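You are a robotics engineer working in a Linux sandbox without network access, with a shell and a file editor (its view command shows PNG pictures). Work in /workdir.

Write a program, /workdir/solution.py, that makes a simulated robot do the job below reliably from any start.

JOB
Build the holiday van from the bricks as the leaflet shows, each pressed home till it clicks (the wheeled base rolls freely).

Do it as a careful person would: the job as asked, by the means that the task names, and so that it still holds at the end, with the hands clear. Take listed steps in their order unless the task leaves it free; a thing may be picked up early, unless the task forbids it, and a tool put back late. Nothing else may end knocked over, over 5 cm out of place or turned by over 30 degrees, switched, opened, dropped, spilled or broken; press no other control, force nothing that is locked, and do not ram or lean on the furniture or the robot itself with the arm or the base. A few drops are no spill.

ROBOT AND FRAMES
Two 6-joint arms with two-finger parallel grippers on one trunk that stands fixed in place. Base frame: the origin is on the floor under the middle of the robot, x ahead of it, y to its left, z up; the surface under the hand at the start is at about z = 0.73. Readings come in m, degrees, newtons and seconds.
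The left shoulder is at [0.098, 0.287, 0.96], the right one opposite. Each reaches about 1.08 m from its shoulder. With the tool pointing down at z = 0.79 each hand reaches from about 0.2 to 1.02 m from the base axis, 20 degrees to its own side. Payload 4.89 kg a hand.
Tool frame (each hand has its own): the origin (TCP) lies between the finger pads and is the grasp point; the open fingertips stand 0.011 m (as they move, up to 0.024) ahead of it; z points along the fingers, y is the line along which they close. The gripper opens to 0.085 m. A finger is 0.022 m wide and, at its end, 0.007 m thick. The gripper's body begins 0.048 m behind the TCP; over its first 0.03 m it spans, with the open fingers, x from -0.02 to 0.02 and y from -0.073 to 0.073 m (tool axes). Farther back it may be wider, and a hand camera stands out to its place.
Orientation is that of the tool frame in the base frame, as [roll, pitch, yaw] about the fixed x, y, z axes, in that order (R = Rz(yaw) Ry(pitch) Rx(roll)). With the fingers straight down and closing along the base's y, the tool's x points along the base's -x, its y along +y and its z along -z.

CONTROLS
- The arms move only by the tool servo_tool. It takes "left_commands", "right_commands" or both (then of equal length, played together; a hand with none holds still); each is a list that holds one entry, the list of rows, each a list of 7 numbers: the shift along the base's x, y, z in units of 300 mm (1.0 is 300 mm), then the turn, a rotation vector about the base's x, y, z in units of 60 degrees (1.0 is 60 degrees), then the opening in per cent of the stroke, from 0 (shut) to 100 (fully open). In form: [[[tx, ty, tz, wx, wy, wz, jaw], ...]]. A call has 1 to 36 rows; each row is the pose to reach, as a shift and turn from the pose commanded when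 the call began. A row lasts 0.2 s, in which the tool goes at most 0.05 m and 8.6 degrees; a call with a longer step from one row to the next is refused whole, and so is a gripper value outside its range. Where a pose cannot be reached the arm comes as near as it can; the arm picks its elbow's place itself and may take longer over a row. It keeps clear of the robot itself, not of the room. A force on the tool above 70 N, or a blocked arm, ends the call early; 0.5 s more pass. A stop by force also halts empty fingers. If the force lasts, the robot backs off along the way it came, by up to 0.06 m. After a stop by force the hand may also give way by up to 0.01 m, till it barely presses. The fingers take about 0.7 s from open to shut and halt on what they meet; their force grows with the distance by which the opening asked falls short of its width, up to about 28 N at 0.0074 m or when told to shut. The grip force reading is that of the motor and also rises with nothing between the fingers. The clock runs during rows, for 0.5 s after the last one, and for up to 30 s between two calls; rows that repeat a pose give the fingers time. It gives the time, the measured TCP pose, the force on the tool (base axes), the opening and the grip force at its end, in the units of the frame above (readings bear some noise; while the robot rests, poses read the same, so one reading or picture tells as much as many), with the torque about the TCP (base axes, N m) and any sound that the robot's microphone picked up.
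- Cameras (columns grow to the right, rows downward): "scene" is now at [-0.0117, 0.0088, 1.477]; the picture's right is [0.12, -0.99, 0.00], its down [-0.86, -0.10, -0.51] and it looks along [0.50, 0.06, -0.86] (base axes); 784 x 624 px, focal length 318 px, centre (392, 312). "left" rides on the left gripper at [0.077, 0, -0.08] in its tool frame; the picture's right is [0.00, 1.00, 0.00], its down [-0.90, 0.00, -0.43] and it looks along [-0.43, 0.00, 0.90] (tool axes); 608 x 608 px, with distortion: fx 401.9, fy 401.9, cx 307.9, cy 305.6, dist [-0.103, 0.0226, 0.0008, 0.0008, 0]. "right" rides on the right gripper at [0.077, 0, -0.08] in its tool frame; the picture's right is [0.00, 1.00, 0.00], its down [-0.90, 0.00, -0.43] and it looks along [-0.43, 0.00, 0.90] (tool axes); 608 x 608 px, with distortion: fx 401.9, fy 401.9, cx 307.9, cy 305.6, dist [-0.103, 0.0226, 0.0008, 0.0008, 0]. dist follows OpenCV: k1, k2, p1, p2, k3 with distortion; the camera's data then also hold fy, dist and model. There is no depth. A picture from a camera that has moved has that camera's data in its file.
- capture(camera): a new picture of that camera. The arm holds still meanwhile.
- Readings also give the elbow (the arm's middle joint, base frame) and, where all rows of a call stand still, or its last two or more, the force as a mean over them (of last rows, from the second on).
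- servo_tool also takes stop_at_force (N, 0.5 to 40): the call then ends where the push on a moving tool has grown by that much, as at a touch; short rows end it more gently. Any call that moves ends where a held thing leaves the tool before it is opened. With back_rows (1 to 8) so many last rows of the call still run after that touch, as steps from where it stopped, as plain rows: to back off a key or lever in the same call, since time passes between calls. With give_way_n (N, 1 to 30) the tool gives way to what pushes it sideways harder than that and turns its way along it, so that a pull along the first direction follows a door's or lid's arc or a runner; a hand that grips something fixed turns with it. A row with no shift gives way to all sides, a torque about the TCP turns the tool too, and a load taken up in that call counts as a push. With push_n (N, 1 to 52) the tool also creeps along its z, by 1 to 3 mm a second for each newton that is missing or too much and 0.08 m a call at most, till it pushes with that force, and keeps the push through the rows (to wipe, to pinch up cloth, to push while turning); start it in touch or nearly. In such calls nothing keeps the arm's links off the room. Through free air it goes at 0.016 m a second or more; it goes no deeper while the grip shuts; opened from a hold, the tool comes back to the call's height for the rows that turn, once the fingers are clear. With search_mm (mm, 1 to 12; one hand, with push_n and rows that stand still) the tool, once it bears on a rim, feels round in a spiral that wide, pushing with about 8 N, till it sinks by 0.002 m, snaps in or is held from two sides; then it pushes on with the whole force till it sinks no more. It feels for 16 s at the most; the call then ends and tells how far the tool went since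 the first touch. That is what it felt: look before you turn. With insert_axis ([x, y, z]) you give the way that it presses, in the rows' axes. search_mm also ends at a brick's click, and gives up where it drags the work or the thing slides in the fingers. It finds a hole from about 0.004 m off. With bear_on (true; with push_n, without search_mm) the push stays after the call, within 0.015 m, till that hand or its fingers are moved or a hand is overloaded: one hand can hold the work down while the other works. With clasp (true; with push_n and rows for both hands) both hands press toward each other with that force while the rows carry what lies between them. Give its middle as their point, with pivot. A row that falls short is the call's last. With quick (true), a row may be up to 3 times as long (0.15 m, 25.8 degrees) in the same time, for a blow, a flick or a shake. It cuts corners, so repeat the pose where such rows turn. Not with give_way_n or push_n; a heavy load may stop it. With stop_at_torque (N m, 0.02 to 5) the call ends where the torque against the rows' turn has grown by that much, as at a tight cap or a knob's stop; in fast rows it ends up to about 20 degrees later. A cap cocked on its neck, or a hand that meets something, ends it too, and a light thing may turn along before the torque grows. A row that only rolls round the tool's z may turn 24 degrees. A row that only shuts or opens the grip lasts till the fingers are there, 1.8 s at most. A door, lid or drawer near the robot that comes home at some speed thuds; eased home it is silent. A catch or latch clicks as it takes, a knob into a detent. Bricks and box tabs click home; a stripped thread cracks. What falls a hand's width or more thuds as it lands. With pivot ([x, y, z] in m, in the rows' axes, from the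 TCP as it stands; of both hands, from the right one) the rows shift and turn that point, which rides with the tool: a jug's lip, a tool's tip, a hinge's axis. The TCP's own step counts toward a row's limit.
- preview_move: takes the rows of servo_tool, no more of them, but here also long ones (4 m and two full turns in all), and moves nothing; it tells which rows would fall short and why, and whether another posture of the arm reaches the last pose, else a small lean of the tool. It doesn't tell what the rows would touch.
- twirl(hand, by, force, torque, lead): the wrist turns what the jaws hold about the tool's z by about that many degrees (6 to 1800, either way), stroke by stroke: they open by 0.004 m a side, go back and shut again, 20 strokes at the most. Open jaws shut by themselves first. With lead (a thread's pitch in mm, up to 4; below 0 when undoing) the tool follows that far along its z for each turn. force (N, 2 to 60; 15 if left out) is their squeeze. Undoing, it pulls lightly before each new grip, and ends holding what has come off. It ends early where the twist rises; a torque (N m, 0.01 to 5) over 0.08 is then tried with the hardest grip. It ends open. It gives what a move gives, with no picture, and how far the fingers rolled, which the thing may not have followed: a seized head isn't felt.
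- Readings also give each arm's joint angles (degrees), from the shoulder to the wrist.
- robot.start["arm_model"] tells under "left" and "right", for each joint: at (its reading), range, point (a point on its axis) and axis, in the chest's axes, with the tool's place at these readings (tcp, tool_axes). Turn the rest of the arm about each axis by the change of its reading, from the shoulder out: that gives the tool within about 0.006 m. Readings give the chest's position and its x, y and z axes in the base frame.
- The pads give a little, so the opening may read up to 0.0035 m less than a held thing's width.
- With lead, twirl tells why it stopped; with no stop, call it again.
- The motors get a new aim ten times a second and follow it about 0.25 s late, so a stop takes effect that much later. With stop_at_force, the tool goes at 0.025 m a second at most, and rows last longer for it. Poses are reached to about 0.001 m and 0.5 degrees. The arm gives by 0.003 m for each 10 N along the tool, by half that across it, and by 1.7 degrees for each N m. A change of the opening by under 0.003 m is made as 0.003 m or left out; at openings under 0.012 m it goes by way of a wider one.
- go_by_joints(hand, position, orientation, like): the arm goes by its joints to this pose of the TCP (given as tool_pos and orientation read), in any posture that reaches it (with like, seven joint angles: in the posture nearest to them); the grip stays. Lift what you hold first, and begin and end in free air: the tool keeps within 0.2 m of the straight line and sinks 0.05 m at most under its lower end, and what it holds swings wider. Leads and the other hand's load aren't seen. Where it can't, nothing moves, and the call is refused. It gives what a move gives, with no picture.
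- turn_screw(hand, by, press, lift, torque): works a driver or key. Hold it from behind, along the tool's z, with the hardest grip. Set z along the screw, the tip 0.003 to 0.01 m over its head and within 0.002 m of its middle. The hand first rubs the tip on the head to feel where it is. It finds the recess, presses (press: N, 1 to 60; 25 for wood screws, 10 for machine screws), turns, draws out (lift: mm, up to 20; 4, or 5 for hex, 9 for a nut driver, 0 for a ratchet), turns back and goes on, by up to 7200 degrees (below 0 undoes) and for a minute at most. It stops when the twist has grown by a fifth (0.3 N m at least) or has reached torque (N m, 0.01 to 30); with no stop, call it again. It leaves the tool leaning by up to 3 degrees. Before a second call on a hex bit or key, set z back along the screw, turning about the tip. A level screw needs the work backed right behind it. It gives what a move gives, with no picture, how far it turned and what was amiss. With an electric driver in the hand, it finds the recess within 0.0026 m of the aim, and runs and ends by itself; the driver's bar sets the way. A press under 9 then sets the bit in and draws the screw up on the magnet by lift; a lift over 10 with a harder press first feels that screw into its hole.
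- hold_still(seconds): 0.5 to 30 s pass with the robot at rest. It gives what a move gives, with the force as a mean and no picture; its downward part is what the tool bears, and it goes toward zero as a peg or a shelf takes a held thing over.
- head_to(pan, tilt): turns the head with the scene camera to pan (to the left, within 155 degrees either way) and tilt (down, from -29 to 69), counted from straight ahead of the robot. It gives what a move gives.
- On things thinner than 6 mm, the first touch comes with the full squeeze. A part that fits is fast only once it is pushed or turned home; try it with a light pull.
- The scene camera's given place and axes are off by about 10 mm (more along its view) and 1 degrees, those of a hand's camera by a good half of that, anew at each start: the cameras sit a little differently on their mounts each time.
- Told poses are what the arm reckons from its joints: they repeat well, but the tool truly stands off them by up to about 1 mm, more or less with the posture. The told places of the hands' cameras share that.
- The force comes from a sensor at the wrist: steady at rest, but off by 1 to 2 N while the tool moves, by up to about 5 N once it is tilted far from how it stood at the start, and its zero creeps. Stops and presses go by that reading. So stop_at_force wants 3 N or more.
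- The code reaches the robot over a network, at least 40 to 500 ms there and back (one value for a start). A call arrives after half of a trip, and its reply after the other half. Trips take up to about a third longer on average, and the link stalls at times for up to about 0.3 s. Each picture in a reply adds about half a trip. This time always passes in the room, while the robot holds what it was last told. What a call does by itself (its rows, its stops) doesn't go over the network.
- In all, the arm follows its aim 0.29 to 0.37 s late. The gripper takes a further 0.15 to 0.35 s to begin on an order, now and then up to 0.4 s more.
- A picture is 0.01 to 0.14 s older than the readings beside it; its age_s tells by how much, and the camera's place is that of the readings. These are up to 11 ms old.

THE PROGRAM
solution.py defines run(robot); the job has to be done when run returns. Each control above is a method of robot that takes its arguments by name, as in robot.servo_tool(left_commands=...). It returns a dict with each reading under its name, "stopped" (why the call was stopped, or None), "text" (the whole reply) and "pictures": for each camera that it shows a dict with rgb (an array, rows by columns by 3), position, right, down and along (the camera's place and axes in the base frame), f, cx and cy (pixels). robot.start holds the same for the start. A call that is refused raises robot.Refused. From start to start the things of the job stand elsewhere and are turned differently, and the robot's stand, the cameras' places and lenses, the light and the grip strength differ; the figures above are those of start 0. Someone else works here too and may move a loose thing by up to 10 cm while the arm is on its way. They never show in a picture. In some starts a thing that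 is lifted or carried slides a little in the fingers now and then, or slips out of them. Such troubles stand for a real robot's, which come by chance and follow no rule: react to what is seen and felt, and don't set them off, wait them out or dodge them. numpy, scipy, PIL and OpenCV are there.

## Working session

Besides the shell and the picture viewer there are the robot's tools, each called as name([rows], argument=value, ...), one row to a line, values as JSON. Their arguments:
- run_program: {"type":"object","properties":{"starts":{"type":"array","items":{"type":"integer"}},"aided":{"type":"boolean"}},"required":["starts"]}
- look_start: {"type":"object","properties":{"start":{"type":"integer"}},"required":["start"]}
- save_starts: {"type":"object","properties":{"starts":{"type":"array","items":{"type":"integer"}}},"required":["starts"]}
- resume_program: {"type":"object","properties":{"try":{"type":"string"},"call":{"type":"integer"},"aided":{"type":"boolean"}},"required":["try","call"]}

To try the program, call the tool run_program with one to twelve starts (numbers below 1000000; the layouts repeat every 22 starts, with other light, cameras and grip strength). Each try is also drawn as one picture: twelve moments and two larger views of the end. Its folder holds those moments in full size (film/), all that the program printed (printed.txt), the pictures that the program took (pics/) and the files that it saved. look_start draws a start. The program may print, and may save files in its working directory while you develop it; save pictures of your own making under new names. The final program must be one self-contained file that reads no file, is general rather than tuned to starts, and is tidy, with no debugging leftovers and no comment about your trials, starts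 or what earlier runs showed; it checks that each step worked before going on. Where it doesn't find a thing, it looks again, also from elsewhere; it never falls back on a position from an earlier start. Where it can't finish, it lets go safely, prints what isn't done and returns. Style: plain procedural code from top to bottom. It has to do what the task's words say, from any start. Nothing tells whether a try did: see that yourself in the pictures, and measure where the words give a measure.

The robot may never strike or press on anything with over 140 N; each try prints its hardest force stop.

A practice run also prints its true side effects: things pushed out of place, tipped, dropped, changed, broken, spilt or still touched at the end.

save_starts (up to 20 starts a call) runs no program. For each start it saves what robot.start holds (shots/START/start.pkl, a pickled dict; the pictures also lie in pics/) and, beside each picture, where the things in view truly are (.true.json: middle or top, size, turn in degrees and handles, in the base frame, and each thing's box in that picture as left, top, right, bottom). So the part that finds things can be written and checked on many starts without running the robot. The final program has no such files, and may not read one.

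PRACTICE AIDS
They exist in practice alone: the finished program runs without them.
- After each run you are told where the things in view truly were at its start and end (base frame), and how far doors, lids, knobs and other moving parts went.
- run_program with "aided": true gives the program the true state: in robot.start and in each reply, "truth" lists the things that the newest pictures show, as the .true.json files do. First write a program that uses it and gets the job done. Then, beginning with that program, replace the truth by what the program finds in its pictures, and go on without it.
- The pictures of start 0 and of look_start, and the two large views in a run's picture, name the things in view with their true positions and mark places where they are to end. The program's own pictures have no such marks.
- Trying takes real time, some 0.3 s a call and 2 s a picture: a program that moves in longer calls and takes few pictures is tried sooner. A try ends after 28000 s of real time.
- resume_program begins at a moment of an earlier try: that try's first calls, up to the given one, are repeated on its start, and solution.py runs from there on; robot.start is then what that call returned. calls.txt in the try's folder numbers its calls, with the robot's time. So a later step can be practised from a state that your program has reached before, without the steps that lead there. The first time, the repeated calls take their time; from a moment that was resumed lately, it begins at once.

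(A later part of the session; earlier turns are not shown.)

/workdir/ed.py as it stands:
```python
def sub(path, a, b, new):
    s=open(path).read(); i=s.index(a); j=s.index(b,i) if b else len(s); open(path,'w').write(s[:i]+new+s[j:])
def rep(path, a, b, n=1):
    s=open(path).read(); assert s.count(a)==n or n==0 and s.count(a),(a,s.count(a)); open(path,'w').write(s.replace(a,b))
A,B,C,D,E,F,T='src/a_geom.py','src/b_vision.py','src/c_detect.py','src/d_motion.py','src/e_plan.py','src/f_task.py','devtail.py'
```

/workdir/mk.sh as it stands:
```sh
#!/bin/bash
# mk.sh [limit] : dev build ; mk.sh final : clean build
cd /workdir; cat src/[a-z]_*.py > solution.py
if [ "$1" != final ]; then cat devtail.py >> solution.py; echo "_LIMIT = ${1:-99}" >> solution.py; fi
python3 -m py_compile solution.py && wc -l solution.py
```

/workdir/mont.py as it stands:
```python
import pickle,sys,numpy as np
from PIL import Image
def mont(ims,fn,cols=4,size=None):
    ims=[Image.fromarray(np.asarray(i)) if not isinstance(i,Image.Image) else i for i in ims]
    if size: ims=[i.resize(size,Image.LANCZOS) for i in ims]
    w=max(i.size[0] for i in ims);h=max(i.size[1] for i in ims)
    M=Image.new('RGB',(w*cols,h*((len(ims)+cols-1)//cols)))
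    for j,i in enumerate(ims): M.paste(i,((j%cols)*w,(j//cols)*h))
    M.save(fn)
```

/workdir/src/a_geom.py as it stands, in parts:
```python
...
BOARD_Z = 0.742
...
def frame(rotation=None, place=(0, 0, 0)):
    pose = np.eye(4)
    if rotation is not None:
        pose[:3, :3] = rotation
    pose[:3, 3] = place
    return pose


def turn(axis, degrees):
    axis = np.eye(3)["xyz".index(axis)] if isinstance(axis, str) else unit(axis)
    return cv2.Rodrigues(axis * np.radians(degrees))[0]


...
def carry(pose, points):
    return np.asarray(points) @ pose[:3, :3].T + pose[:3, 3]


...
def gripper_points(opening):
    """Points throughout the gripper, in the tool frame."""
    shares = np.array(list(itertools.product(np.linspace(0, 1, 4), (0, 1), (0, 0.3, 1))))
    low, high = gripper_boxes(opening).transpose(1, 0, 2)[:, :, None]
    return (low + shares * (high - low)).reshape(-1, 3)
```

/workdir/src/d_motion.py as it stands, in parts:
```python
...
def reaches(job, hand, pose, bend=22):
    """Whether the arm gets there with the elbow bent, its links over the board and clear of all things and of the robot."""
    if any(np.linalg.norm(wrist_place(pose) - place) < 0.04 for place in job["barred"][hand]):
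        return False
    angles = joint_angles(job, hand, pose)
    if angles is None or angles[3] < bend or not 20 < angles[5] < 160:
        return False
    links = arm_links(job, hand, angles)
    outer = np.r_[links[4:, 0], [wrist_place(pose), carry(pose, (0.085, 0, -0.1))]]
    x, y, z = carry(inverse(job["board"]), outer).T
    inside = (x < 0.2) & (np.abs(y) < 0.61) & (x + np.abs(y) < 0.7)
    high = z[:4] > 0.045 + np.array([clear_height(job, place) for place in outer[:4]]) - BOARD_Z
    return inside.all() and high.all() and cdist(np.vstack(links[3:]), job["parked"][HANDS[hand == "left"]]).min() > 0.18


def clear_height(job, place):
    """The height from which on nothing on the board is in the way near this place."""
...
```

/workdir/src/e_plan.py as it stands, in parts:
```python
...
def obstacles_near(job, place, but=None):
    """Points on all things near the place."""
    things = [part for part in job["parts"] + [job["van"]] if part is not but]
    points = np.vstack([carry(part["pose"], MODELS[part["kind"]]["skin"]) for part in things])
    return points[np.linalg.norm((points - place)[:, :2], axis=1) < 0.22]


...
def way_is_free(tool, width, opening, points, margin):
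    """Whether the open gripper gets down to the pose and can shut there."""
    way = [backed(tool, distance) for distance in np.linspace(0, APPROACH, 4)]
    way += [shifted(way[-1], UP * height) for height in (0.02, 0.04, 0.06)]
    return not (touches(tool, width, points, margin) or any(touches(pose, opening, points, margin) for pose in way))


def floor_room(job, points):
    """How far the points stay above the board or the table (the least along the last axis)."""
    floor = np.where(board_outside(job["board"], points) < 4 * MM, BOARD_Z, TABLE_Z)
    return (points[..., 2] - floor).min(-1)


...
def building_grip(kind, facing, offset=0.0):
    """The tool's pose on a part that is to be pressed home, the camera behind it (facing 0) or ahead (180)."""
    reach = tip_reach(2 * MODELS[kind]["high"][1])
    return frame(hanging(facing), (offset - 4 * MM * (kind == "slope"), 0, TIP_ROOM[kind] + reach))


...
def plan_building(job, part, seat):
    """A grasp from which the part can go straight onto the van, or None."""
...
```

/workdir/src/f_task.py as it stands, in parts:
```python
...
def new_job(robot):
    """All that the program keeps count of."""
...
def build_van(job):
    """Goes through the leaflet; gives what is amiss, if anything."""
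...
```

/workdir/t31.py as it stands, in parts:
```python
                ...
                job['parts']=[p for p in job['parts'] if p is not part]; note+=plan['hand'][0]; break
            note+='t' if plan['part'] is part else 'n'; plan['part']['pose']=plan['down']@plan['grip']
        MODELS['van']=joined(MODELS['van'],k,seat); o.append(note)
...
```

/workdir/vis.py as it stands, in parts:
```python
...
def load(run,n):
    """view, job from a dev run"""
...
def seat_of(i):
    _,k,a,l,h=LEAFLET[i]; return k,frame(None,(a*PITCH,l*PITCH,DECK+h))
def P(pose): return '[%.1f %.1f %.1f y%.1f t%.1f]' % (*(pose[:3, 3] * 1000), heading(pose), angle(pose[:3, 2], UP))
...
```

```bash
cd /workdir && sed -e "s/note+='t' if/print(i,k,P(part['pose']),plan['hand'],P(plan['down']@plan['grip']),[(h,f,can_build(job,h,seat,building_grip(k,f))) for h in HANDS for f in (0,180)],P(job['van']['pose'])); note+='t' if/" t31.py > /tmp/t.py && cp /tmp/t.py t32.py && python3 t32.py 4 10 17 | sed 's/np.False_/F/g;s/np.True_/T/g'
```

```text
7 window [273.0 392.0 742.0 y-178.0 t0.0] left [505.0 320.0 742.0 y0.0 t0.0] [('left', 0, T), ('left', 180, T), ('right', 0, T), ('right', 180, T)] [516.0 122.0 742.0 y-90.0 t0.0]
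10 plate [338.0 41.0 742.0 y-28.0 t0.0] left [405.0 -5.0 742.0 y30.0 t0.0] [('left', 0, T), ('left', 180, T), ('right', 0, T), ('right', 180, T)] [516.0 122.0 742.0 y-90.0 t0.0]
10 plate [405.0 -5.0 742.0 y30.0 t0.0] right [405.0 -5.0 742.0 y150.0 t0.0] [('left', 0, T), ('left', 180, T), ('right', 0, T), ('right', 180, T)] [516.0 122.0 742.0 y-90.0 t0.0]
10 plate [405.0 -5.0 742.0 y150.0 t0.0] right [405.0 -5.0 742.0 y150.0 t0.0] [('left', 0, T), ('left', 180, T), ('right', 0, T), ('right', 180, T)] [516.0 122.0 742.0 y-90.0 t0.0]
10 plate [405.0 -5.0 742.0 y150.0 t0.0] right [405.0 -5.0 742.0 y150.0 t0.0] [('left', 0, T), ('left', 180, T), ('right', 0, T), ('right', 180, T)] [516.0 122.0 742.0 y-90.0 t0.0]
10 plate [405.0 -5.0 742.0 y150.0 t0.0] right [405.0 -5.0 742.0 y150.0 t0.0] [('left', 0, T), ('left', 180, T), ('right', 0, T), ('right', 180, T)] [516.0 122.0 742.0 y-90.0 t0.0]
4 l l l r l l r tl r l ttttt l r r 6s
13 green [625.0 -133.0 742.0 y-15.0 t0.0] right [605.0 -155.0 742.0 y60.0 t0.0] [('left', 0, T), ('left', 180, T), ('right', 0, T), ('right', 180, T)] [666.0 72.0 742.0 y-90.0 t0.0]
10 l l l r l r l l r l r l r tr 3s
5 brick [822.0 -209.0 742.0 y-79.0 t0.0] right [698.0 42.7 742.0 y-60.0 t0.0] [('left', 0, T), ('left', 180, T), ('right', 0, False), ('right', 180, False)] [722.0 211.0 742.0 y-45.0 t0.0]
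8 brick [942.0 -295.0 742.0 y24.0 t0.0] right [698.0 42.7 742.0 y120.0 t0.0] [('left', 0, T), ('left', 180, T), ('right', 0, False), ('right', 180, False)] [722.0 211.0 742.0 y-45.0 t0.0]
12 red [907.0 -24.0 742.0 y152.0 t0.0] right [768.7 -28.0 742.0 y120.0 t0.0] [('left', 0, T), ('left', 180, T), ('right', 0, False), ('right', 180, False)] [722.0 211.0 742.0 y-45.0 t0.0]
13 green [824.0 -112.0 742.0 y-42.0 t0.0] right [786.3 -45.7 742.0 y120.0 t0.0] [('left', 0, T), ('left', 180, T), ('right', 0, False), ('right', 180, False)] [722.0 211.0 742.0 y-45.0 t0.0]
17 l l l l l tl l l tl l l l tl tl 4s
```

```bash
cd /workdir && grep -c "set_down" runs/018_start54/log.txt; python3 - <<'EOF'
from vis import *
import pickle
job,MODELS['van']=pickle.load(open('runs/018_start54/state13.pkl','rb'))
v,j=load('018_start54',140); job['now']=j['now']
st=pickle.load(open('shots/10/start.pkl','rb')); j2=new_job(type('R',(),{'start':st})()); job.update(barred=j2['barred'],parked=j2['parked'])
job,MODELS['van']=job,pickle.load(open('runs/018_start54/state13.pkl','rb'))[1]
k,seat=seat_of(13); part=job['parts'][0]; print([(p['kind'],P(p['pose'])) for p in job['parts']])
for y in (-15,0,30,45):
    part['pose']=frame(turn('z',y),(0.625,-0.133,BOARD_Z)); tool=part['pose']@building_grip(k,0); w=0.0316
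    print(y,plan_building(job,part,seat) is not None, floor_room(job,carry(tool,gripper_points(w))),way_is_free(tool,w,w+0.011,obstacles_near(job,tool[:3,3],part),0.003),reaches(job,'right',tool))
print(obstacles_near(job,np.array([0.4,-0.3,0.74]),part).shape)
EOF
```

```text
1
[('green', '[627.2 -136.7 736.0 y74.9 t0.0]'), ('window', '[793.2 1.6 773.2 y83.8 t116.5]')]
-15 True 0.00649999999999995 True True
0 True 0.00649999999999995 True True
30 True 0.00649999999999995 True True
45 True 0.00649999999999995 True True
(0, 3)
```

```bash
cd /workdir && sed -e "s/note+='t' if/tool=part['pose']@building_grip(k,0); w=2*MODELS[k]['high'][1]; print(i,k,[(p['kind'],P(p['pose'])) for p in job['parts'] if gap_between(p,middle_of(part))<0.12],floor_room(job,carry(tool,gripper_points(w))),way_is_free(tool,w,w+0.011,obstacles_near(job,tool[:3,3],part),0.003),way_is_free(tool,w+0.011,w+0.011,carry(part['pose'],MODELS[k]['skin']),-0.0015),[[reaches(job,h,part['pose']@sm@building_grip(k,0)) for sm in symmetries(k)] for h in HANDS]); note+='t' if/" t31.py > t32.py && python3 t32.py 4 10 8 | sed 's/np.False_/F/g;s/np.True_/T/g' | cut -c1-250
```

```text
7 window [('window', '[273.0 392.0 742.0 y-178.0 t0.0]')] 0.015999999999999903 True True [[False, False], [F, F]]
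10 plate [('plate', '[338.0 41.0 742.0 y-28.0 t0.0]')] 0.0011999999999999789 True True [[F, F], [F, F]]
10 plate [('plate', '[405.0 -5.0 742.0 y30.0 t0.0]')] 0.0011999999999999789 True True [[F, F], [F, False]]
10 plate [('plate', '[405.0 -5.0 742.0 y150.0 t0.0]')] 0.0011999999999999789 True True [[False, F], [F, F]]
10 plate [('plate', '[405.0 -5.0 742.0 y150.0 t0.0]')] 0.0011999999999999789 True True [[False, F], [F, F]]
10 plate [('plate', '[405.0 -5.0 742.0 y150.0 t0.0]')] 0.0011999999999999789 True True [[False, F], [F, F]]
4 l l l r l l r tl r l ttttt l r r 7s
13 green [('green', '[625.0 -133.0 742.0 y-15.0 t0.0]')] 0.00649999999999995 True True [[F, F, F, F], [F, F, F, F]]
10 l l l r l r l l r l r l r tr 3s
12 red [('red', '[537.0 -115.0 742.0 y56.0 t0.0]')] 0.00649999999999995 True True [[F, False, F, F], [F, F, F, F]]
8 l r l r l l r l r l r l tr r 4s
```

```bash
cd /workdir && python3 - <<'EOF'
from ed import *
rep(D,'outer = np.r_[links[4:, 0], [','outer = np.r_[links[4:6, 0], [')
rep(D,'high = z[:4] > 0.045 + np.array([clear_height(job, place) for place in outer[:4]]) - BOARD_Z','high = z[:3] > 0.045 + np.array([clear_height(job, place) for place in outer[:3]]) - BOARD_Z')
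EOF
export OMP_NUM_THREADS=1 OPENBLAS_NUM_THREADS=1; (python3 t31.py 0 2 4 6 8 10 12 14 16 18 20 > o1.txt & python3 t31.py 1 3 5 7 9 11 13 15 17 19 21 > o2.txt; wait); cat o1.txt o2.txt | sort -n | grep "t\|N"; ./mk.sh
```

```text
0 l l l r l r l tl l r r l r tr 3s
2 tl l l tr l r l l r r r l r r 2s
4 l l l r l l r tl r l l l r r 1s
7 l l r r l l l l r l r l tr r 2s
13 l r l r l r l l ? l r tl r r 1s
17 l l l l l tl l l tl l l l tl tl 4s
19 l l l r l r l l r l r l r tr 3s
20 l r l r l l l tl r l r l r r 1s
21 l r l r l l l l r l r l r tr 2s
1879 solution.py
```

run_program(starts=[66,67,68,69,70,73,77,79,83,85,87])

```text
start 66: the program ran to its end; ended at 848 s after 439 calls; force stops 0; side effects: none; picture: runs/020_start66/film.png
truly, at the start (base frame, m): dark grey wheeled base middle [0.509, 0.111, 0.76], turned -92.0 degrees; blue two-by-four brick middle [0.324, 0.065, 0.754], turned -156.0 degrees; blue two-by-four brick middle [0.417, 0.311, 0.754], turned -177.0 degrees; blue two-by-four brick middle [0.371, 0.44, 0.746], turned 178.0 degrees; blue two-by-four sloped brick middle [0.462, -0.316, 0.754], turned -3.0 degrees; blue two-by-four brick middle [0.487, 0.397, 0.754], turned -71.0 degrees; white one-by-four window frame middle [0.327, 0.269, 0.763], turned 53.0 degrees; white one-by-three window frame middle [0.286, 0.364, 0.763], turned -167.0 degrees; white one-by-three window frame middle [0.314, 0.13, 0.763], turned -3.0 degrees; blue two-by-four brick middle [0.398, -0.172, 0.754], turned 44.0 degrees; white three-by-four building plate middle [0.286, -0.025, 0.747], turned -85.0 degrees; white three-by-four building plate middle [0.481, -0.239, 0.747], turned 159.0 degrees; red two-by-two brick middle [0.312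, -0.227, 0.754], turned 103.0 degrees; yellow two-by-two brick middle [0.438, 0.218, 0.754], turned 42.0 degrees; green round brick middle [0.309, -0.361, 0.754], turned 147.0 degrees; van leaflet middle [0.778, 0.078, 0.863], turned -86.0 degrees
truly, at the end (base frame, m): dark grey wheeled base middle [0.511, 0.112, 0.76], turned -91.0 degrees; blue two-by-four brick middle [0.512, 0.128, 0.786], turned -1.0 degrees; blue two-by-four brick middle [0.512, 0.16, 0.786], turned -1.0 degrees; blue two-by-four brick middle [0.512, 0.16, 0.824], turned -1.0 degrees; blue two-by-four sloped brick middle [0.51, 0.064, 0.786], turned -91.0 degrees; blue two-by-four brick middle [0.511, 0.096, 0.786], turned 179.0 degrees; white one-by-four window frame middle [0.511, 0.088, 0.815], turned -2.0 degrees; white one-by-three window frame middle [0.487, 0.12, 0.814], turned -92.0 degrees; blue two-by-four brick middle [0.512, 0.16, 0.805], turned 179.0 degrees; white three-by-four building plate middle [0.512, 0.152, 0.837], turned -1.0 degrees; white three-by-four building plate middle [0.511, 0.104, 0.837], turned -1.0 degrees; red two-by-two brick middle [0.512, 0.16, 0.85], turned 179.0 degrees; yellow two-by-two brick middle [0.512, 0.128, 0.85], turned -1.0 degrees; green round brick middle [0.511, 0.096, 0.85], turned 89.0 degrees
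truly, parts that move: toy wheel turns from 0 (shut) to 360 (open) degrees: -0 at the start, -13.6 to 22.8 on the way, 14.1 at the end
The van is built.
built 14 real 1845 s, 439 calls, cpu 126 s, 338 MB

start 67: the program ran to its end; ended at 820 s after 397 calls; force stops 0; side effects: none; picture: runs/020_start67/film.png
truly, at the start (base frame, m): dark grey wheeled base middle [0.668, 0.135, 0.76], turned 88.0 degrees; blue two-by-four brick middle [0.621, -0.304, 0.754], turned -133.0 degrees; blue two-by-four brick middle [0.598, 0.346, 0.746], turned -178.0 degrees; blue two-by-four brick middle [0.419, 0.165, 0.749], turned 109.0 degrees; blue two-by-four sloped brick middle [0.482, -0.311, 0.754], turned 135.0 degrees; blue two-by-four brick middle [0.582, 0.254, 0.754], turned -37.0 degrees; white one-by-four window frame middle [0.501, -0.089, 0.763], turned -81.0 degrees; white one-by-three window frame middle [0.45, 0.319, 0.763], turned -60.0 degrees; white one-by-three window frame middle [0.467, 0.255, 0.763], turned -151.0 degrees; blue two-by-four brick middle [0.441, 0.001, 0.754], turned -126.0 degrees; white three-by-four building plate middle [0.564, 0.086, 0.747], turned -88.0 degrees; white three-by-four building plate middle [0.638, -0.217, 0.747], turned 38.0 degrees; red two-by-two brick middle [0.476, -0.409, 0.754], turned 55.0 degrees; yellow two-by-two brick middle [0.569, 0.155, 0.754], turned -21.0 degrees; green round brick middle [0.608, -0.429, 0.754], turned -159.0 degrees; toy wheel middle [0.629, 0.185, 0.756], turned to -0.0 degrees (shut 0.0, open 360.0)
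truly, at the end (base frame, m): dark grey wheeled base middle [0.68, 0.144, 0.76], turned 88.0 degrees; blue two-by-four brick middle [0.679, 0.096, 0.805], turned -2.0 degrees; blue two-by-four brick middle [0.679, 0.096, 0.824], turned -2.0 degrees; blue two-by-four brick middle [0.681, 0.16, 0.786], turned -2.0 degrees; blue two-by-four sloped brick middle [0.682, 0.192, 0.786], turned 88.0 degrees; blue two-by-four brick middle [0.68, 0.128, 0.786], turned 178.0 degrees; white one-by-four window frame middle [0.682, 0.168, 0.815], turned -2.0 degrees; white one-by-three window frame middle [0.656, 0.137, 0.815], turned 88.0 degrees; blue two-by-four brick middle [0.679, 0.096, 0.786], turned 178.0 degrees; white three-by-four building plate middle [0.679, 0.104, 0.837], turned 178.0 degrees; white three-by-four building plate middle [0.681, 0.152, 0.837], turned 178.0 degrees; red two-by-two brick middle [0.679, 0.096, 0.85], turned -2.0 degrees; yellow two-by-two brick middle [0.68, 0.128, 0.85], turned -92.0 degrees; green round brick middle [0.681, 0.16, 0.85], turned -2.0 degrees
truly, parts that move: toy wheel turns from 0 (shut) to 360 (open) degrees: -0 at the start, -11.6 to 49.7 on the way, 46 at the end
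The van is built.
built 14 real 1865 s, 397 calls, cpu 119 s, 329 MB

start 68: the program ran to its end; ended at 2367 s after 496 calls; force stops 0; side effects: none; picture: runs/020_start68/film.png
truly, at the start (base frame, m): dark grey wheeled base middle [0.653, 0.21, 0.76], turned -46.0 degrees; blue two-by-four brick middle [0.58, -0.076, 0.742], turned -45.0 degrees; blue two-by-four brick middle [0.418, 0.291, 0.754], turned 135.0 degrees; blue two-by-four brick middle [0.521, 0.256, 0.754], turned -95.0 degrees; blue two-by-four sloped brick middle [0.965, -0.2, 0.752], turned 24.0 degrees; blue two-by-four brick middle [0.478, 0.328, 0.754], turned -155.0 degrees; white one-by-four window frame middle [0.383, 0.201, 0.763], turned -117.0 degrees; white one-by-three window frame middle [0.497, 0.188, 0.763], turned -77.0 degrees; white one-by-three window frame middle [0.477, 0.072, 0.763], turned 30.0 degrees; blue two-by-four brick middle [0.857, -0.084, 0.754], turned 87.0 degrees; white three-by-four building plate middle [0.555, 0.035, 0.747], turned 29.0 degrees; white three-by-four building plate middle [0.66, -0.114, 0.747], turned 94.0 degrees; red two-by-two brick middle [0.895, -0.271, 0.75], turned -91.0 degrees; yellow two-by-two brick middle [0.426, 0.389, 0.754], turned 168.0 degrees; green round brick middle [0.829, -0.19, 0.754], turned 17.0 degrees; toy wheel middle [0.647, 0.273, 0.756], turned to -0.0 degrees (shut 0.0, open 360.0)
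truly, at the end (base frame, m): dark grey wheeled base middle [0.66, 0.203, 0.76], turned -46.0 degrees; blue two-by-four brick middle [0.627, 0.238, 0.805], turned 44.0 degrees; blue two-by-four brick middle [0.672, 0.192, 0.786], turned 44.0 degrees; blue two-by-four brick middle [0.649, 0.215, 0.786], turned 44.0 degrees; blue two-by-four sloped brick middle [0.694, 0.169, 0.786], turned -46.0 degrees; blue two-by-four brick middle [0.627, 0.238, 0.786], turned 44.0 degrees; white one-by-four window frame middle [0.677, 0.186, 0.815], turned -136.0 degrees; white one-by-three window frame middle [0.672, 0.226, 0.815], turned 134.0 degrees; white one-by-three window frame middle [0.525, 0.29, 0.763], turned 150.0 degrees; blue two-by-four brick middle [0.857, -0.084, 0.754], turned 87.0 degrees; white three-by-four building plate middle [0.555, 0.035, 0.747], turned 29.0 degrees; white three-by-four building plate middle [0.66, -0.114, 0.747], turned 94.0 degrees; red two-by-two brick middle [0.895, -0.271, 0.75], turned -91.0 degrees; yellow two-by-two brick middle [0.426, 0.389, 0.754], turned 168.0 degrees; green round brick middle [0.829, -0.19, 0.754], turned 17.0 degrees
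truly, parts that move: toy wheel turns from 0 (shut) to 360 (open) degrees: -0 at the start, -0 to 44.4 on the way, 44.4 at the end
The window slipped out of the fingers.
The window isn't on yet: something is in its way.
Not done: the window of step 5 and all after it aren't on.
built 7 real 4182 s, 496 calls, cpu 1365 s, 356 MB

start 69: the program ran to its end; ended at 809 s after 427 calls; force stops 0; side effects: none; picture: runs/020_start69/film.png
truly, at the start (base frame, m): dark grey wheeled base middle [0.667, 0.204, 0.76], turned -45.0 degrees; blue two-by-four brick middle [0.821, 0.008, 0.754], turned -44.0 degrees; blue two-by-four brick middle [0.431, 0.283, 0.754], turned 136.0 degrees; blue two-by-four brick middle [0.511, 0.064, 0.754], turned -11.0 degrees; blue two-by-four sloped brick middle [0.759, -0.022, 0.754], turned 166.0 degrees; blue two-by-four brick middle [0.291, 0.264, 0.747], turned -126.0 degrees; white one-by-four window frame middle [0.383, 0.234, 0.763], turned 3.0 degrees; white one-by-three window frame middle [0.378, 0.32, 0.763], turned -112.0 degrees; white one-by-three window frame middle [0.541, 0.163, 0.763], turned 79.0 degrees; blue two-by-four brick middle [0.913, -0.12, 0.754], turned 144.0 degrees; white three-by-four building plate middle [0.576, -0.005, 0.747], turned 12.0 degrees; white three-by-four building plate middle [0.776, -0.226, 0.747], turned 96.0 degrees; red two-by-two brick middle [0.929, -0.263, 0.748], turned -134.0 degrees; yellow two-by-two brick middle [0.447, 0.339, 0.754], turned -4.0 degrees; green round brick middle [0.826, -0.294, 0.748], turned -21.0 degrees; toy wheel middle [0.604, 0.21, 0.756], turned to -0.0 degrees (shut 0.0, open 360.0)
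truly, at the end (base frame, m): dark grey wheeled base middle [0.664, 0.182, 0.76], turned -51.0 degrees; blue two-by-four brick middle [0.634, 0.219, 0.786], turned 39.0 degrees; blue two-by-four brick middle [0.674, 0.169, 0.786], turned -141.0 degrees; blue two-by-four brick middle [0.654, 0.194, 0.786], turned 39.0 degrees; blue two-by-four sloped brick middle [0.695, 0.145, 0.786], turned -51.0 degrees; blue two-by-four brick middle [0.634, 0.219, 0.824], turned -141.0 degrees; white one-by-four window frame middle [0.679, 0.163, 0.815], turned 40.0 degrees; white one-by-three window frame middle [0.641, 0.173, 0.815], turned -51.0 degrees; blue two-by-four brick middle [0.634, 0.219, 0.805], turned -141.0 degrees; white three-by-four building plate middle [0.639, 0.213, 0.837], turned 39.0 degrees; white three-by-four building plate middle [0.669, 0.176, 0.837], turned 39.0 degrees; red two-by-two brick middle [0.634, 0.219, 0.85], turned 39.0 degrees; yellow two-by-two brick middle [0.654, 0.194, 0.85], turned 129.0 degrees; green round brick middle [0.674, 0.17, 0.85], turned -141.0 degrees
truly, parts that move: toy wheel turns from 0 (shut) to 360 (open) degrees: -0 at the start, -0 to 107 on the way, 99.3 at the end
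The van is built.
built 14 real 1853 s, 427 calls, cpu 143 s, 328 MB

start 70: the program ran to its end; ended at 860 s after 454 calls; force stops 0; side effects: none; picture: runs/020_start70/film.png
truly, at the start (base frame, m): dark grey wheeled base middle [0.516, 0.122, 0.76], turned -90.0 degrees; blue two-by-four brick middle [0.339, 0.158, 0.754], turned 1.0 degrees; blue two-by-four brick middle [0.368, 0.426, 0.752], turned -64.0 degrees; blue two-by-four brick middle [0.491, 0.228, 0.754], turned 12.0 degrees; blue two-by-four sloped brick middle [0.446, -0.324, 0.754], turned -21.0 degrees; blue two-by-four brick middle [0.317, 0.253, 0.754], turned -8.0 degrees; white one-by-four window frame middle [0.321, 0.334, 0.763], turned 97.0 degrees; white one-by-three window frame middle [0.273, 0.392, 0.76], turned -178.0 degrees; white one-by-three window frame middle [0.269, -0.03, 0.759], turned 170.0 degrees; blue two-by-four brick middle [0.384, -0.239, 0.754], turned -113.0 degrees; white three-by-four building plate middle [0.404, 0.263, 0.747], turned 96.0 degrees; white three-by-four building plate middle [0.338, 0.041, 0.747], turned 62.0 degrees; red two-by-two brick middle [0.459, -0.13, 0.754], turned 11.0 degrees; yellow two-by-two brick middle [0.441, 0.415, 0.754], turned 74.0 degrees; green round brick middle [0.475, -0.247, 0.754], turned -6.0 degrees; toy wheel middle [0.556, 0.171, 0.756], turned to -0.0 degrees (shut 0.0, open 360.0)
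truly, at the end (base frame, m): dark grey wheeled base middle [0.52, 0.125, 0.76], turned -93.0 degrees; blue two-by-four brick middle [0.518, 0.077, 0.786], turned -3.0 degrees; blue two-by-four brick middle [0.518, 0.077, 0.824], turned 177.0 degrees; blue two-by-four brick middle [0.52, 0.109, 0.786], turned -3.0 degrees; blue two-by-four sloped brick middle [0.523, 0.173, 0.786], turned 87.0 degrees; blue two-by-four brick middle [0.521, 0.141, 0.786], turned 177.0 degrees; white one-by-four window frame middle [0.522, 0.149, 0.815], turned 177.0 degrees; white one-by-three window frame middle [0.496, 0.118, 0.815], turned 87.0 degrees; blue two-by-four brick middle [0.518, 0.077, 0.805], turned 177.0 degrees; white three-by-four building plate middle [0.518, 0.085, 0.837], turned 177.0 degrees; white three-by-four building plate middle [0.521, 0.133, 0.837], turned 177.0 degrees; red two-by-two brick middle [0.518, 0.077, 0.85], turned -93.0 degrees; yellow two-by-two brick middle [0.52, 0.109, 0.85], turned -93.0 degrees; green round brick middle [0.521, 0.14, 0.85], turned 177.0 degrees; toy wheel middle [0.483, 0.176, 0.756], turned to -63.6 degrees (shut 0.0, open 360.0)
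truly, parts that move: toy wheel turns from 0 (shut) to 360 (open) degrees: -0 at the start, -63.6 to 14.4 on the way, -63.6 at the end
The van is built.
built 14 real 2025 s, 454 calls, cpu 134 s, 335 MB

start 73: the program ran to its end; ended at 666 s after 268 calls; force stops 0; side effects: none; picture: runs/020_start73/film.png
truly, at the start (base frame, m): dark grey wheeled base middle [0.667, 0.199, 0.76], turned -45.0 degrees; blue two-by-four brick middle [0.824, -0.033, 0.754], turned -141.0 degrees; blue two-by-four brick middle [0.379, 0.309, 0.754], turned 49.0 degrees; blue two-by-four brick middle [0.551, 0.257, 0.754], turned 147.0 degrees; blue two-by-four sloped brick middle [0.632, -0.06, 0.754], turned 98.0 degrees; blue two-by-four brick middle [0.452, 0.369, 0.754], turned 131.0 degrees; white one-by-four window frame middle [0.506, 0.092, 0.763], turned 174.0 degrees; white one-by-three window frame middle [0.362, 0.2, 0.763], turned 174.0 degrees; white one-by-three window frame middle [0.463, 0.286, 0.763], turned -15.0 degrees; blue two-by-four brick middle [0.925, -0.144, 0.754], turned 80.0 degrees; white three-by-four building plate middle [0.55, 0.171, 0.747], turned -43.0 degrees; white three-by-four building plate middle [0.711, -0.151, 0.747], turned -83.0 degrees; red two-by-two brick middle [0.96, -0.24, 0.749], turned 93.0 degrees; yellow two-by-two brick middle [0.579, 0.023, 0.754], turned -39.0 degrees; green round brick middle [0.73, 0.004, 0.754], turned 45.0 degrees; toy wheel middle [0.661, 0.262, 0.756], turned to -0.0 degrees (shut 0.0, open 360.0)
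truly, at the end (base frame, m): dark grey wheeled base middle [0.64, 0.06, 0.76], turned -30.0 degrees; blue two-by-four brick middle [0.654, 0.052, 0.786], turned 60.0 degrees; blue two-by-four brick middle [0.379, 0.309, 0.754], turned 49.0 degrees; blue two-by-four brick middle [0.598, 0.084, 0.786], turned 60.0 degrees; blue two-by-four sloped brick middle [0.681, 0.037, 0.786], turned -30.0 degrees; blue two-by-four brick middle [0.626, 0.068, 0.786], turned -120.0 degrees; white one-by-four window frame middle [0.66, 0.049, 0.815], turned -120.0 degrees; white one-by-three window frame middle [0.362, 0.201, 0.763], turned 174.0 degrees; white one-by-three window frame middle [0.446, 0.291, 0.763], turned -1.0 degrees; blue two-by-four brick middle [0.925, -0.144, 0.754], turned 80.0 degrees; white three-by-four building plate middle [0.55, 0.172, 0.747], turned -43.0 degrees; white three-by-four building plate middle [0.711, -0.151, 0.747], turned -83.0 degrees; red two-by-two brick middle [0.96, -0.24, 0.749], turned 93.0 degrees; yellow two-by-two brick middle [0.579, 0.022, 0.754], turned -39.0 degrees; green round brick middle [0.73, 0.004, 0.754], turned 45.0 degrees
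truly, parts that move: toy wheel turns from 0 (shut) to 360 (open) degrees: -0 at the start, -0 to 105.3 on the way, 62.9 at the end
The slope slipped out of the fingers.
Not done: the windscreen of step 4 and all after it aren't on.
built 4 real 1707 s, 268 calls, cpu 181 s, 346 MB

start 77: the program ran to its end; ended at 1100 s after 503 calls; force stops 0; side effects: none; picture: runs/020_start77/film.png
truly, at the start (base frame, m): dark grey wheeled base middle [0.516, 0.022, 0.76], turned -90.0 degrees; blue two-by-four brick middle [0.314, -0.03, 0.754], turned 59.0 degrees; blue two-by-four brick middle [0.407, 0.318, 0.754], turned 140.0 degrees; blue two-by-four brick middle [0.483, 0.153, 0.754], turned 93.0 degrees; blue two-by-four sloped brick middle [0.443, -0.235, 0.754], turned -72.0 degrees; blue two-by-four brick middle [0.291, 0.083, 0.754], turned -167.0 degrees; white one-by-four window frame middle [0.322, 0.299, 0.763], turned -38.0 degrees; white one-by-three window frame middle [0.425, 0.209, 0.763], turned -169.0 degrees; white one-by-three window frame middle [0.268, 0.23, 0.758], turned 11.0 degrees; blue two-by-four brick middle [0.363, -0.416, 0.754], turned -60.0 degrees; white three-by-four building plate middle [0.414, 0.086, 0.747], turned -88.0 degrees; white three-by-four building plate middle [0.333, -0.146, 0.747], turned -106.0 degrees; red two-by-two brick middle [0.486, -0.435, 0.754], turned 25.0 degrees; yellow two-by-two brick middle [0.27, 0.17, 0.749], turned 64.0 degrees; green round brick middle [0.46, -0.36, 0.754], turned 129.0 degrees; toy wheel middle [0.556, 0.071, 0.756], turned to -0.0 degrees (shut 0.0, open 360.0)
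truly, at the end (base frame, m): dark grey wheeled base middle [0.516, 0.014, 0.76], turned -94.0 degrees; blue two-by-four brick middle [0.512, -0.034, 0.786], turned -4.0 degrees; blue two-by-four brick middle [0.512, -0.034, 0.805], turned -4.0 degrees; blue two-by-four brick middle [0.515, -0.002, 0.786], turned -4.0 degrees; blue two-by-four sloped brick middle [0.519, 0.062, 0.786], turned 86.0 degrees; blue two-by-four brick middle [0.517, 0.03, 0.786], turned -4.0 degrees; white one-by-four window frame middle [0.518, 0.038, 0.815], turned -4.0 degrees; white one-by-three window frame middle [0.491, 0.008, 0.815], turned -94.0 degrees; blue two-by-four brick middle [0.512, -0.034, 0.824], turned 176.0 degrees; white three-by-four building plate middle [0.513, -0.026, 0.837], turned 176.0 degrees; white three-by-four building plate middle [0.516, 0.022, 0.837], turned -4.0 degrees; red two-by-two brick middle [0.512, -0.034, 0.85], turned -94.0 degrees; yellow two-by-two brick middle [0.515, -0.002, 0.85], turned -4.0 degrees; green round brick middle [0.517, 0.03, 0.85], turned -94.0 degrees
truly, parts that move: toy wheel turns from 0 (shut) to 360 (open) degrees: -0 at the start, -14.7 to 78.5 on the way, 35.5 at the end
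The brick slipped out of the fingers.
The green slipped out of the fingers.
The van is built.
built 14 real 2526 s, 503 calls, cpu 185 s, 342 MB

start 79: the program ran to its end; ended at 848 s after 440 calls; force stops 0; side effects: none; picture: runs/020_start79/film.png
truly, at the start (base frame, m): dark grey wheeled base middle [0.454, 0.025, 0.76], turned -90.0 degrees; blue two-by-four brick middle [0.236, -0.063, 0.754], turned 110.0 degrees; blue two-by-four brick middle [0.421, 0.155, 0.754], turned 93.0 degrees; blue two-by-four sloped brick middle [0.416, -0.312, 0.754], turned -60.0 degrees; blue two-by-four brick middle [0.411, 0.271, 0.754], turned -174.0 degrees; white one-by-four window frame middle [0.237, 0.176, 0.763], turned 21.0 degrees; white one-by-three window frame middle [0.381, 0.346, 0.738], turned 7.0 degrees; white one-by-three window frame middle [0.238, 0.063, 0.763], turned -47.0 degrees; blue two-by-four brick middle [0.325, -0.338, 0.754], turned -37.0 degrees; white three-by-four building plate middle [0.343, 0.117, 0.747], turned 109.0 degrees; white three-by-four building plate middle [0.238, -0.177, 0.747], turned 169.0 degrees; red two-by-two brick middle [0.382, -0.448, 0.754], turned 23.0 degrees; yellow two-by-two brick middle [0.306, 0.338, 0.747], turned 90.0 degrees; green round brick middle [0.427, -0.224, 0.754], turned 134.0 degrees; toy wheel middle [0.494, 0.074, 0.756], turned to -0.0 degrees (shut 0.0, open 360.0); toy wheel middle [0.494, -0.024, 0.756], turned to -0.0 degrees (shut 0.0, open 360.0)
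truly, at the end (base frame, m): dark grey wheeled base middle [0.458, 0.028, 0.76], turned -93.0 degrees; blue two-by-four brick middle [0.456, -0.02, 0.824], turned -3.0 degrees; blue two-by-four brick middle [0.456, -0.02, 0.786], turned -3.0 degrees; blue two-by-four brick middle [0.457, 0.012, 0.786], turned -3.0 degrees; blue two-by-four sloped brick middle [0.46, 0.076, 0.786], turned 87.0 degrees; blue two-by-four brick middle [0.459, 0.044, 0.786], turned -3.0 degrees; white one-by-four window frame middle [0.459, 0.052, 0.815], turned 177.0 degrees; white one-by-three window frame middle [0.434, 0.022, 0.814], turned -93.0 degrees; blue two-by-four brick middle [0.456, -0.02, 0.805], turned 177.0 degrees; white three-by-four building plate middle [0.456, -0.012, 0.837], turned -3.0 degrees; white three-by-four building plate middle [0.459, 0.036, 0.837], turned 177.0 degrees; red two-by-two brick middle [0.456, -0.02, 0.85], turned -93.0 degrees; yellow two-by-two brick middle [0.458, 0.012, 0.85], turned 87.0 degrees; green round brick middle [0.459, 0.044, 0.85], turned -3.0 degrees; van leaflet middle [0.681, -0.156, 0.863], turned -91.0 degrees
truly, parts that move: toy wheel turns from 0 (shut) to 360 (open) degrees: -0 at the start, -0 to -0 on the way, -0 at the end; toy wheel turns from 0 (shut) to 360 (open) degrees: -0 at the start, -0 to -0 on the way, -0 at the end; toy wheel turns from 0 (shut) to 360 (open) degrees: -0 at the start, -25.4 to 7 on the way, -24.6 at the end
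The van is built.
built 14 real 1844 s, 440 calls, cpu 159 s, 342 MB

start 83: the program ran to its end; ended at 1194 s after 490 calls; force stops 0; side effects: none; picture: runs/020_start83/film.png
truly, at the start (base frame, m): dark grey wheeled base middle [0.722, 0.211, 0.76], turned -45.0 degrees; blue two-by-four brick middle [0.822, -0.209, 0.754], turned 11.0 degrees; blue two-by-four brick middle [0.428, 0.27, 0.754], turned -23.0 degrees; blue two-by-four brick middle [0.671, -0.004, 0.754], turned -149.0 degrees; blue two-by-four sloped brick middle [0.754, -0.096, 0.754], turned -41.0 degrees; blue two-by-four brick middle [0.566, 0.098, 0.754], turned -93.0 degrees; white one-by-four window frame middle [0.511, 0.193, 0.763], turned -70.0 degrees; white one-by-three window frame middle [0.432, 0.187, 0.763], turned 160.0 degrees; white one-by-three window frame middle [0.591, 0.176, 0.763], turned 168.0 degrees; blue two-by-four brick middle [0.942, -0.295, 0.751], turned 114.0 degrees; white three-by-four building plate middle [0.6, 0.274, 0.747], turned 125.0 degrees; white three-by-four building plate middle [0.805, -0.001, 0.747], turned -99.0 degrees; red two-by-two brick middle [0.907, -0.024, 0.754], turned 152.0 degrees; yellow two-by-two brick middle [0.585, 0.005, 0.749], turned 94.0 degrees; green round brick middle [0.824, -0.112, 0.754], turned -42.0 degrees; toy wheel middle [0.659, 0.217, 0.756], turned to -0.0 degrees (shut 0.0, open 360.0)
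truly, at the end (base frame, m): dark grey wheeled base middle [0.741, 0.181, 0.76], turned -49.0 degrees; blue two-by-four brick middle [0.71, 0.217, 0.805], turned -139.0 degrees; blue two-by-four brick middle [0.752, 0.169, 0.786], turned -139.0 degrees; blue two-by-four brick middle [0.71, 0.217, 0.786], turned -139.0 degrees; blue two-by-four sloped brick middle [0.773, 0.144, 0.786], turned -49.0 degrees; blue two-by-four brick middle [0.731, 0.193, 0.786], turned 41.0 degrees; white one-by-four window frame middle [0.757, 0.163, 0.815], turned -139.0 degrees; white one-by-three window frame middle [0.718, 0.171, 0.815], turned -49.0 degrees; blue two-by-four brick middle [0.71, 0.217, 0.824], turned -139.0 degrees; white three-by-four building plate middle [0.715, 0.211, 0.837], turned 41.0 degrees; white three-by-four building plate middle [0.746, 0.175, 0.837], turned 41.0 degrees; red two-by-two brick middle [0.71, 0.217, 0.85], turned -49.0 degrees; yellow two-by-two brick middle [0.731, 0.193, 0.85], turned -49.0 degrees; green round brick middle [0.752, 0.169, 0.85], turned -139.0 degrees
truly, parts that move: toy wheel turns from 0 (shut) to 360 (open) degrees: -0 at the start, -0 to 118.4 on the way, 65 at the end
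The van is built.
built 14 real 2598 s, 490 calls, cpu 164 s, 416 MB

start 85: the program ran to its end; ended at 994 s after 452 calls; force stops 1, the hardest at 70 N; side effects: none; picture: runs/020_start85/film.png
truly, at the start (base frame, m): dark grey wheeled base middle [0.667, 0.204, 0.76], turned -45.0 degrees; blue two-by-four brick middle [0.84, -0.116, 0.754], turned -177.0 degrees; blue two-by-four brick middle [0.431, 0.283, 0.754], turned 136.0 degrees; blue two-by-four brick middle [0.535, 0.076, 0.754], turned -123.0 degrees; blue two-by-four sloped brick middle [0.563, -0.063, 0.746], turned -177.0 degrees; blue two-by-four brick middle [0.487, 0.344, 0.754], turned 132.0 degrees; white one-by-four window frame middle [0.397, 0.181, 0.763], turned 108.0 degrees; white one-by-three window frame middle [0.334, 0.27, 0.763], turned -21.0 degrees; white one-by-three window frame middle [0.628, -0.011, 0.763], turned -41.0 degrees; blue two-by-four brick middle [0.885, -0.2, 0.754], turned -35.0 degrees; white three-by-four building plate middle [0.434, 0.401, 0.745], turned -133.0 degrees; white three-by-four building plate middle [0.687, -0.128, 0.747], turned -151.0 degrees; red two-by-two brick middle [0.764, 0.017, 0.754], turned 123.0 degrees; yellow two-by-two brick middle [0.537, 0.287, 0.754], turned 1.0 degrees; green round brick middle [0.965, -0.148, 0.754], turned -92.0 degrees; toy wheel middle [0.661, 0.267, 0.756], turned to -0.0 degrees (shut 0.0, open 360.0)
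truly, at the end (base frame, m): dark grey wheeled base middle [0.678, 0.192, 0.76], turned -46.0 degrees; blue two-by-four brick middle [0.645, 0.227, 0.805], turned 44.0 degrees; blue two-by-four brick middle [0.689, 0.18, 0.786], turned 44.0 degrees; blue two-by-four brick middle [0.667, 0.203, 0.786], turned 44.0 degrees; blue two-by-four sloped brick middle [0.711, 0.157, 0.786], turned -46.0 degrees; blue two-by-four brick middle [0.645, 0.227, 0.786], turned 44.0 degrees; white one-by-four window frame middle [0.695, 0.174, 0.814], turned 43.0 degrees; white one-by-three window frame middle [0.655, 0.181, 0.815], turned -46.0 degrees; blue two-by-four brick middle [0.645, 0.227, 0.824], turned 44.0 degrees; white three-by-four building plate middle [0.684, 0.186, 0.837], turned 44.0 degrees; white three-by-four building plate middle [0.65, 0.221, 0.837], turned -136.0 degrees; red two-by-two brick middle [0.645, 0.227, 0.85], turned 133.0 degrees; yellow two-by-two brick middle [0.667, 0.204, 0.85], turned -137.0 degrees; green round brick middle [0.689, 0.18, 0.85], turned -136.0 degrees
truly, parts that move: toy wheel turns from 0 (shut) to 360 (open) degrees: -0 at the start, -0 to 82.6 on the way, 35.6 at the end
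The van is built.
built 14 real 2139 s, 452 calls, cpu 142 s, 341 MB

start 87: the program ran to its end; ended at 855 s after 457 calls; force stops 0; side effects: none; picture: runs/020_start87/film.png
truly, at the start (base frame, m): dark grey wheeled base middle [0.516, 0.072, 0.76], turned -90.0 degrees; blue two-by-four brick middle [0.483, -0.375, 0.754], turned 41.0 degrees; blue two-by-four brick middle [0.28, 0.249, 0.753], turned -154.0 degrees; blue two-by-four brick middle [0.483, 0.203, 0.754], turned 93.0 degrees; blue two-by-four sloped brick middle [0.394, -0.384, 0.754], turned 115.0 degrees; blue two-by-four brick middle [0.466, 0.332, 0.754], turned -68.0 degrees; white one-by-four window frame middle [0.366, 0.221, 0.763], turned -139.0 degrees; white one-by-three window frame middle [0.269, 0.181, 0.751], turned -90.0 degrees; white one-by-three window frame middle [0.432, 0.16, 0.763], turned 106.0 degrees; blue two-by-four brick middle [0.457, -0.152, 0.754], turned 102.0 degrees; white three-by-four building plate middle [0.304, 0.046, 0.747], turned -123.0 degrees; white three-by-four building plate middle [0.302, -0.231, 0.747], turned -105.0 degrees; red two-by-two brick middle [0.493, -0.257, 0.754], turned 19.0 degrees; yellow two-by-two brick middle [0.343, 0.382, 0.749], turned -32.0 degrees; green round brick middle [0.315, -0.391, 0.754], turned 57.0 degrees; van leaflet middle [0.779, 0.03, 0.863], turned -99.0 degrees
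truly, at the end (base frame, m): dark grey wheeled base middle [0.517, 0.067, 0.76], turned -91.0 degrees; blue two-by-four brick middle [0.516, 0.019, 0.805], turned -1.0 degrees; blue two-by-four brick middle [0.516, 0.019, 0.824], turned -1.0 degrees; blue two-by-four brick middle [0.517, 0.051, 0.786], turned -1.0 degrees; blue two-by-four sloped brick middle [0.519, 0.115, 0.786], turned 89.0 degrees; blue two-by-four brick middle [0.516, 0.019, 0.786], turned 179.0 degrees; white one-by-four window frame middle [0.518, 0.091, 0.814], turned -1.0 degrees; white one-by-three window frame middle [0.493, 0.059, 0.815], turned 88.0 degrees; blue two-by-four brick middle [0.518, 0.083, 0.786], turned 179.0 degrees; white three-by-four building plate middle [0.517, 0.027, 0.837], turned 178.0 degrees; white three-by-four building plate middle [0.518, 0.075, 0.837], turned -1.0 degrees; red two-by-two brick middle [0.516, 0.019, 0.85], turned -91.0 degrees; yellow two-by-two brick middle [0.517, 0.051, 0.85], turned -92.0 degrees; green round brick middle [0.518, 0.083, 0.85], turned 179.0 degrees
truly, parts that move: toy wheel turns from 0 (shut) to 360 (open) degrees: -0 at the start, -10 to 52.8 on the way, 7.1 at the end
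The van is built.
built 14 real 1896 s, 457 calls, cpu 150 s, 340 MB
```

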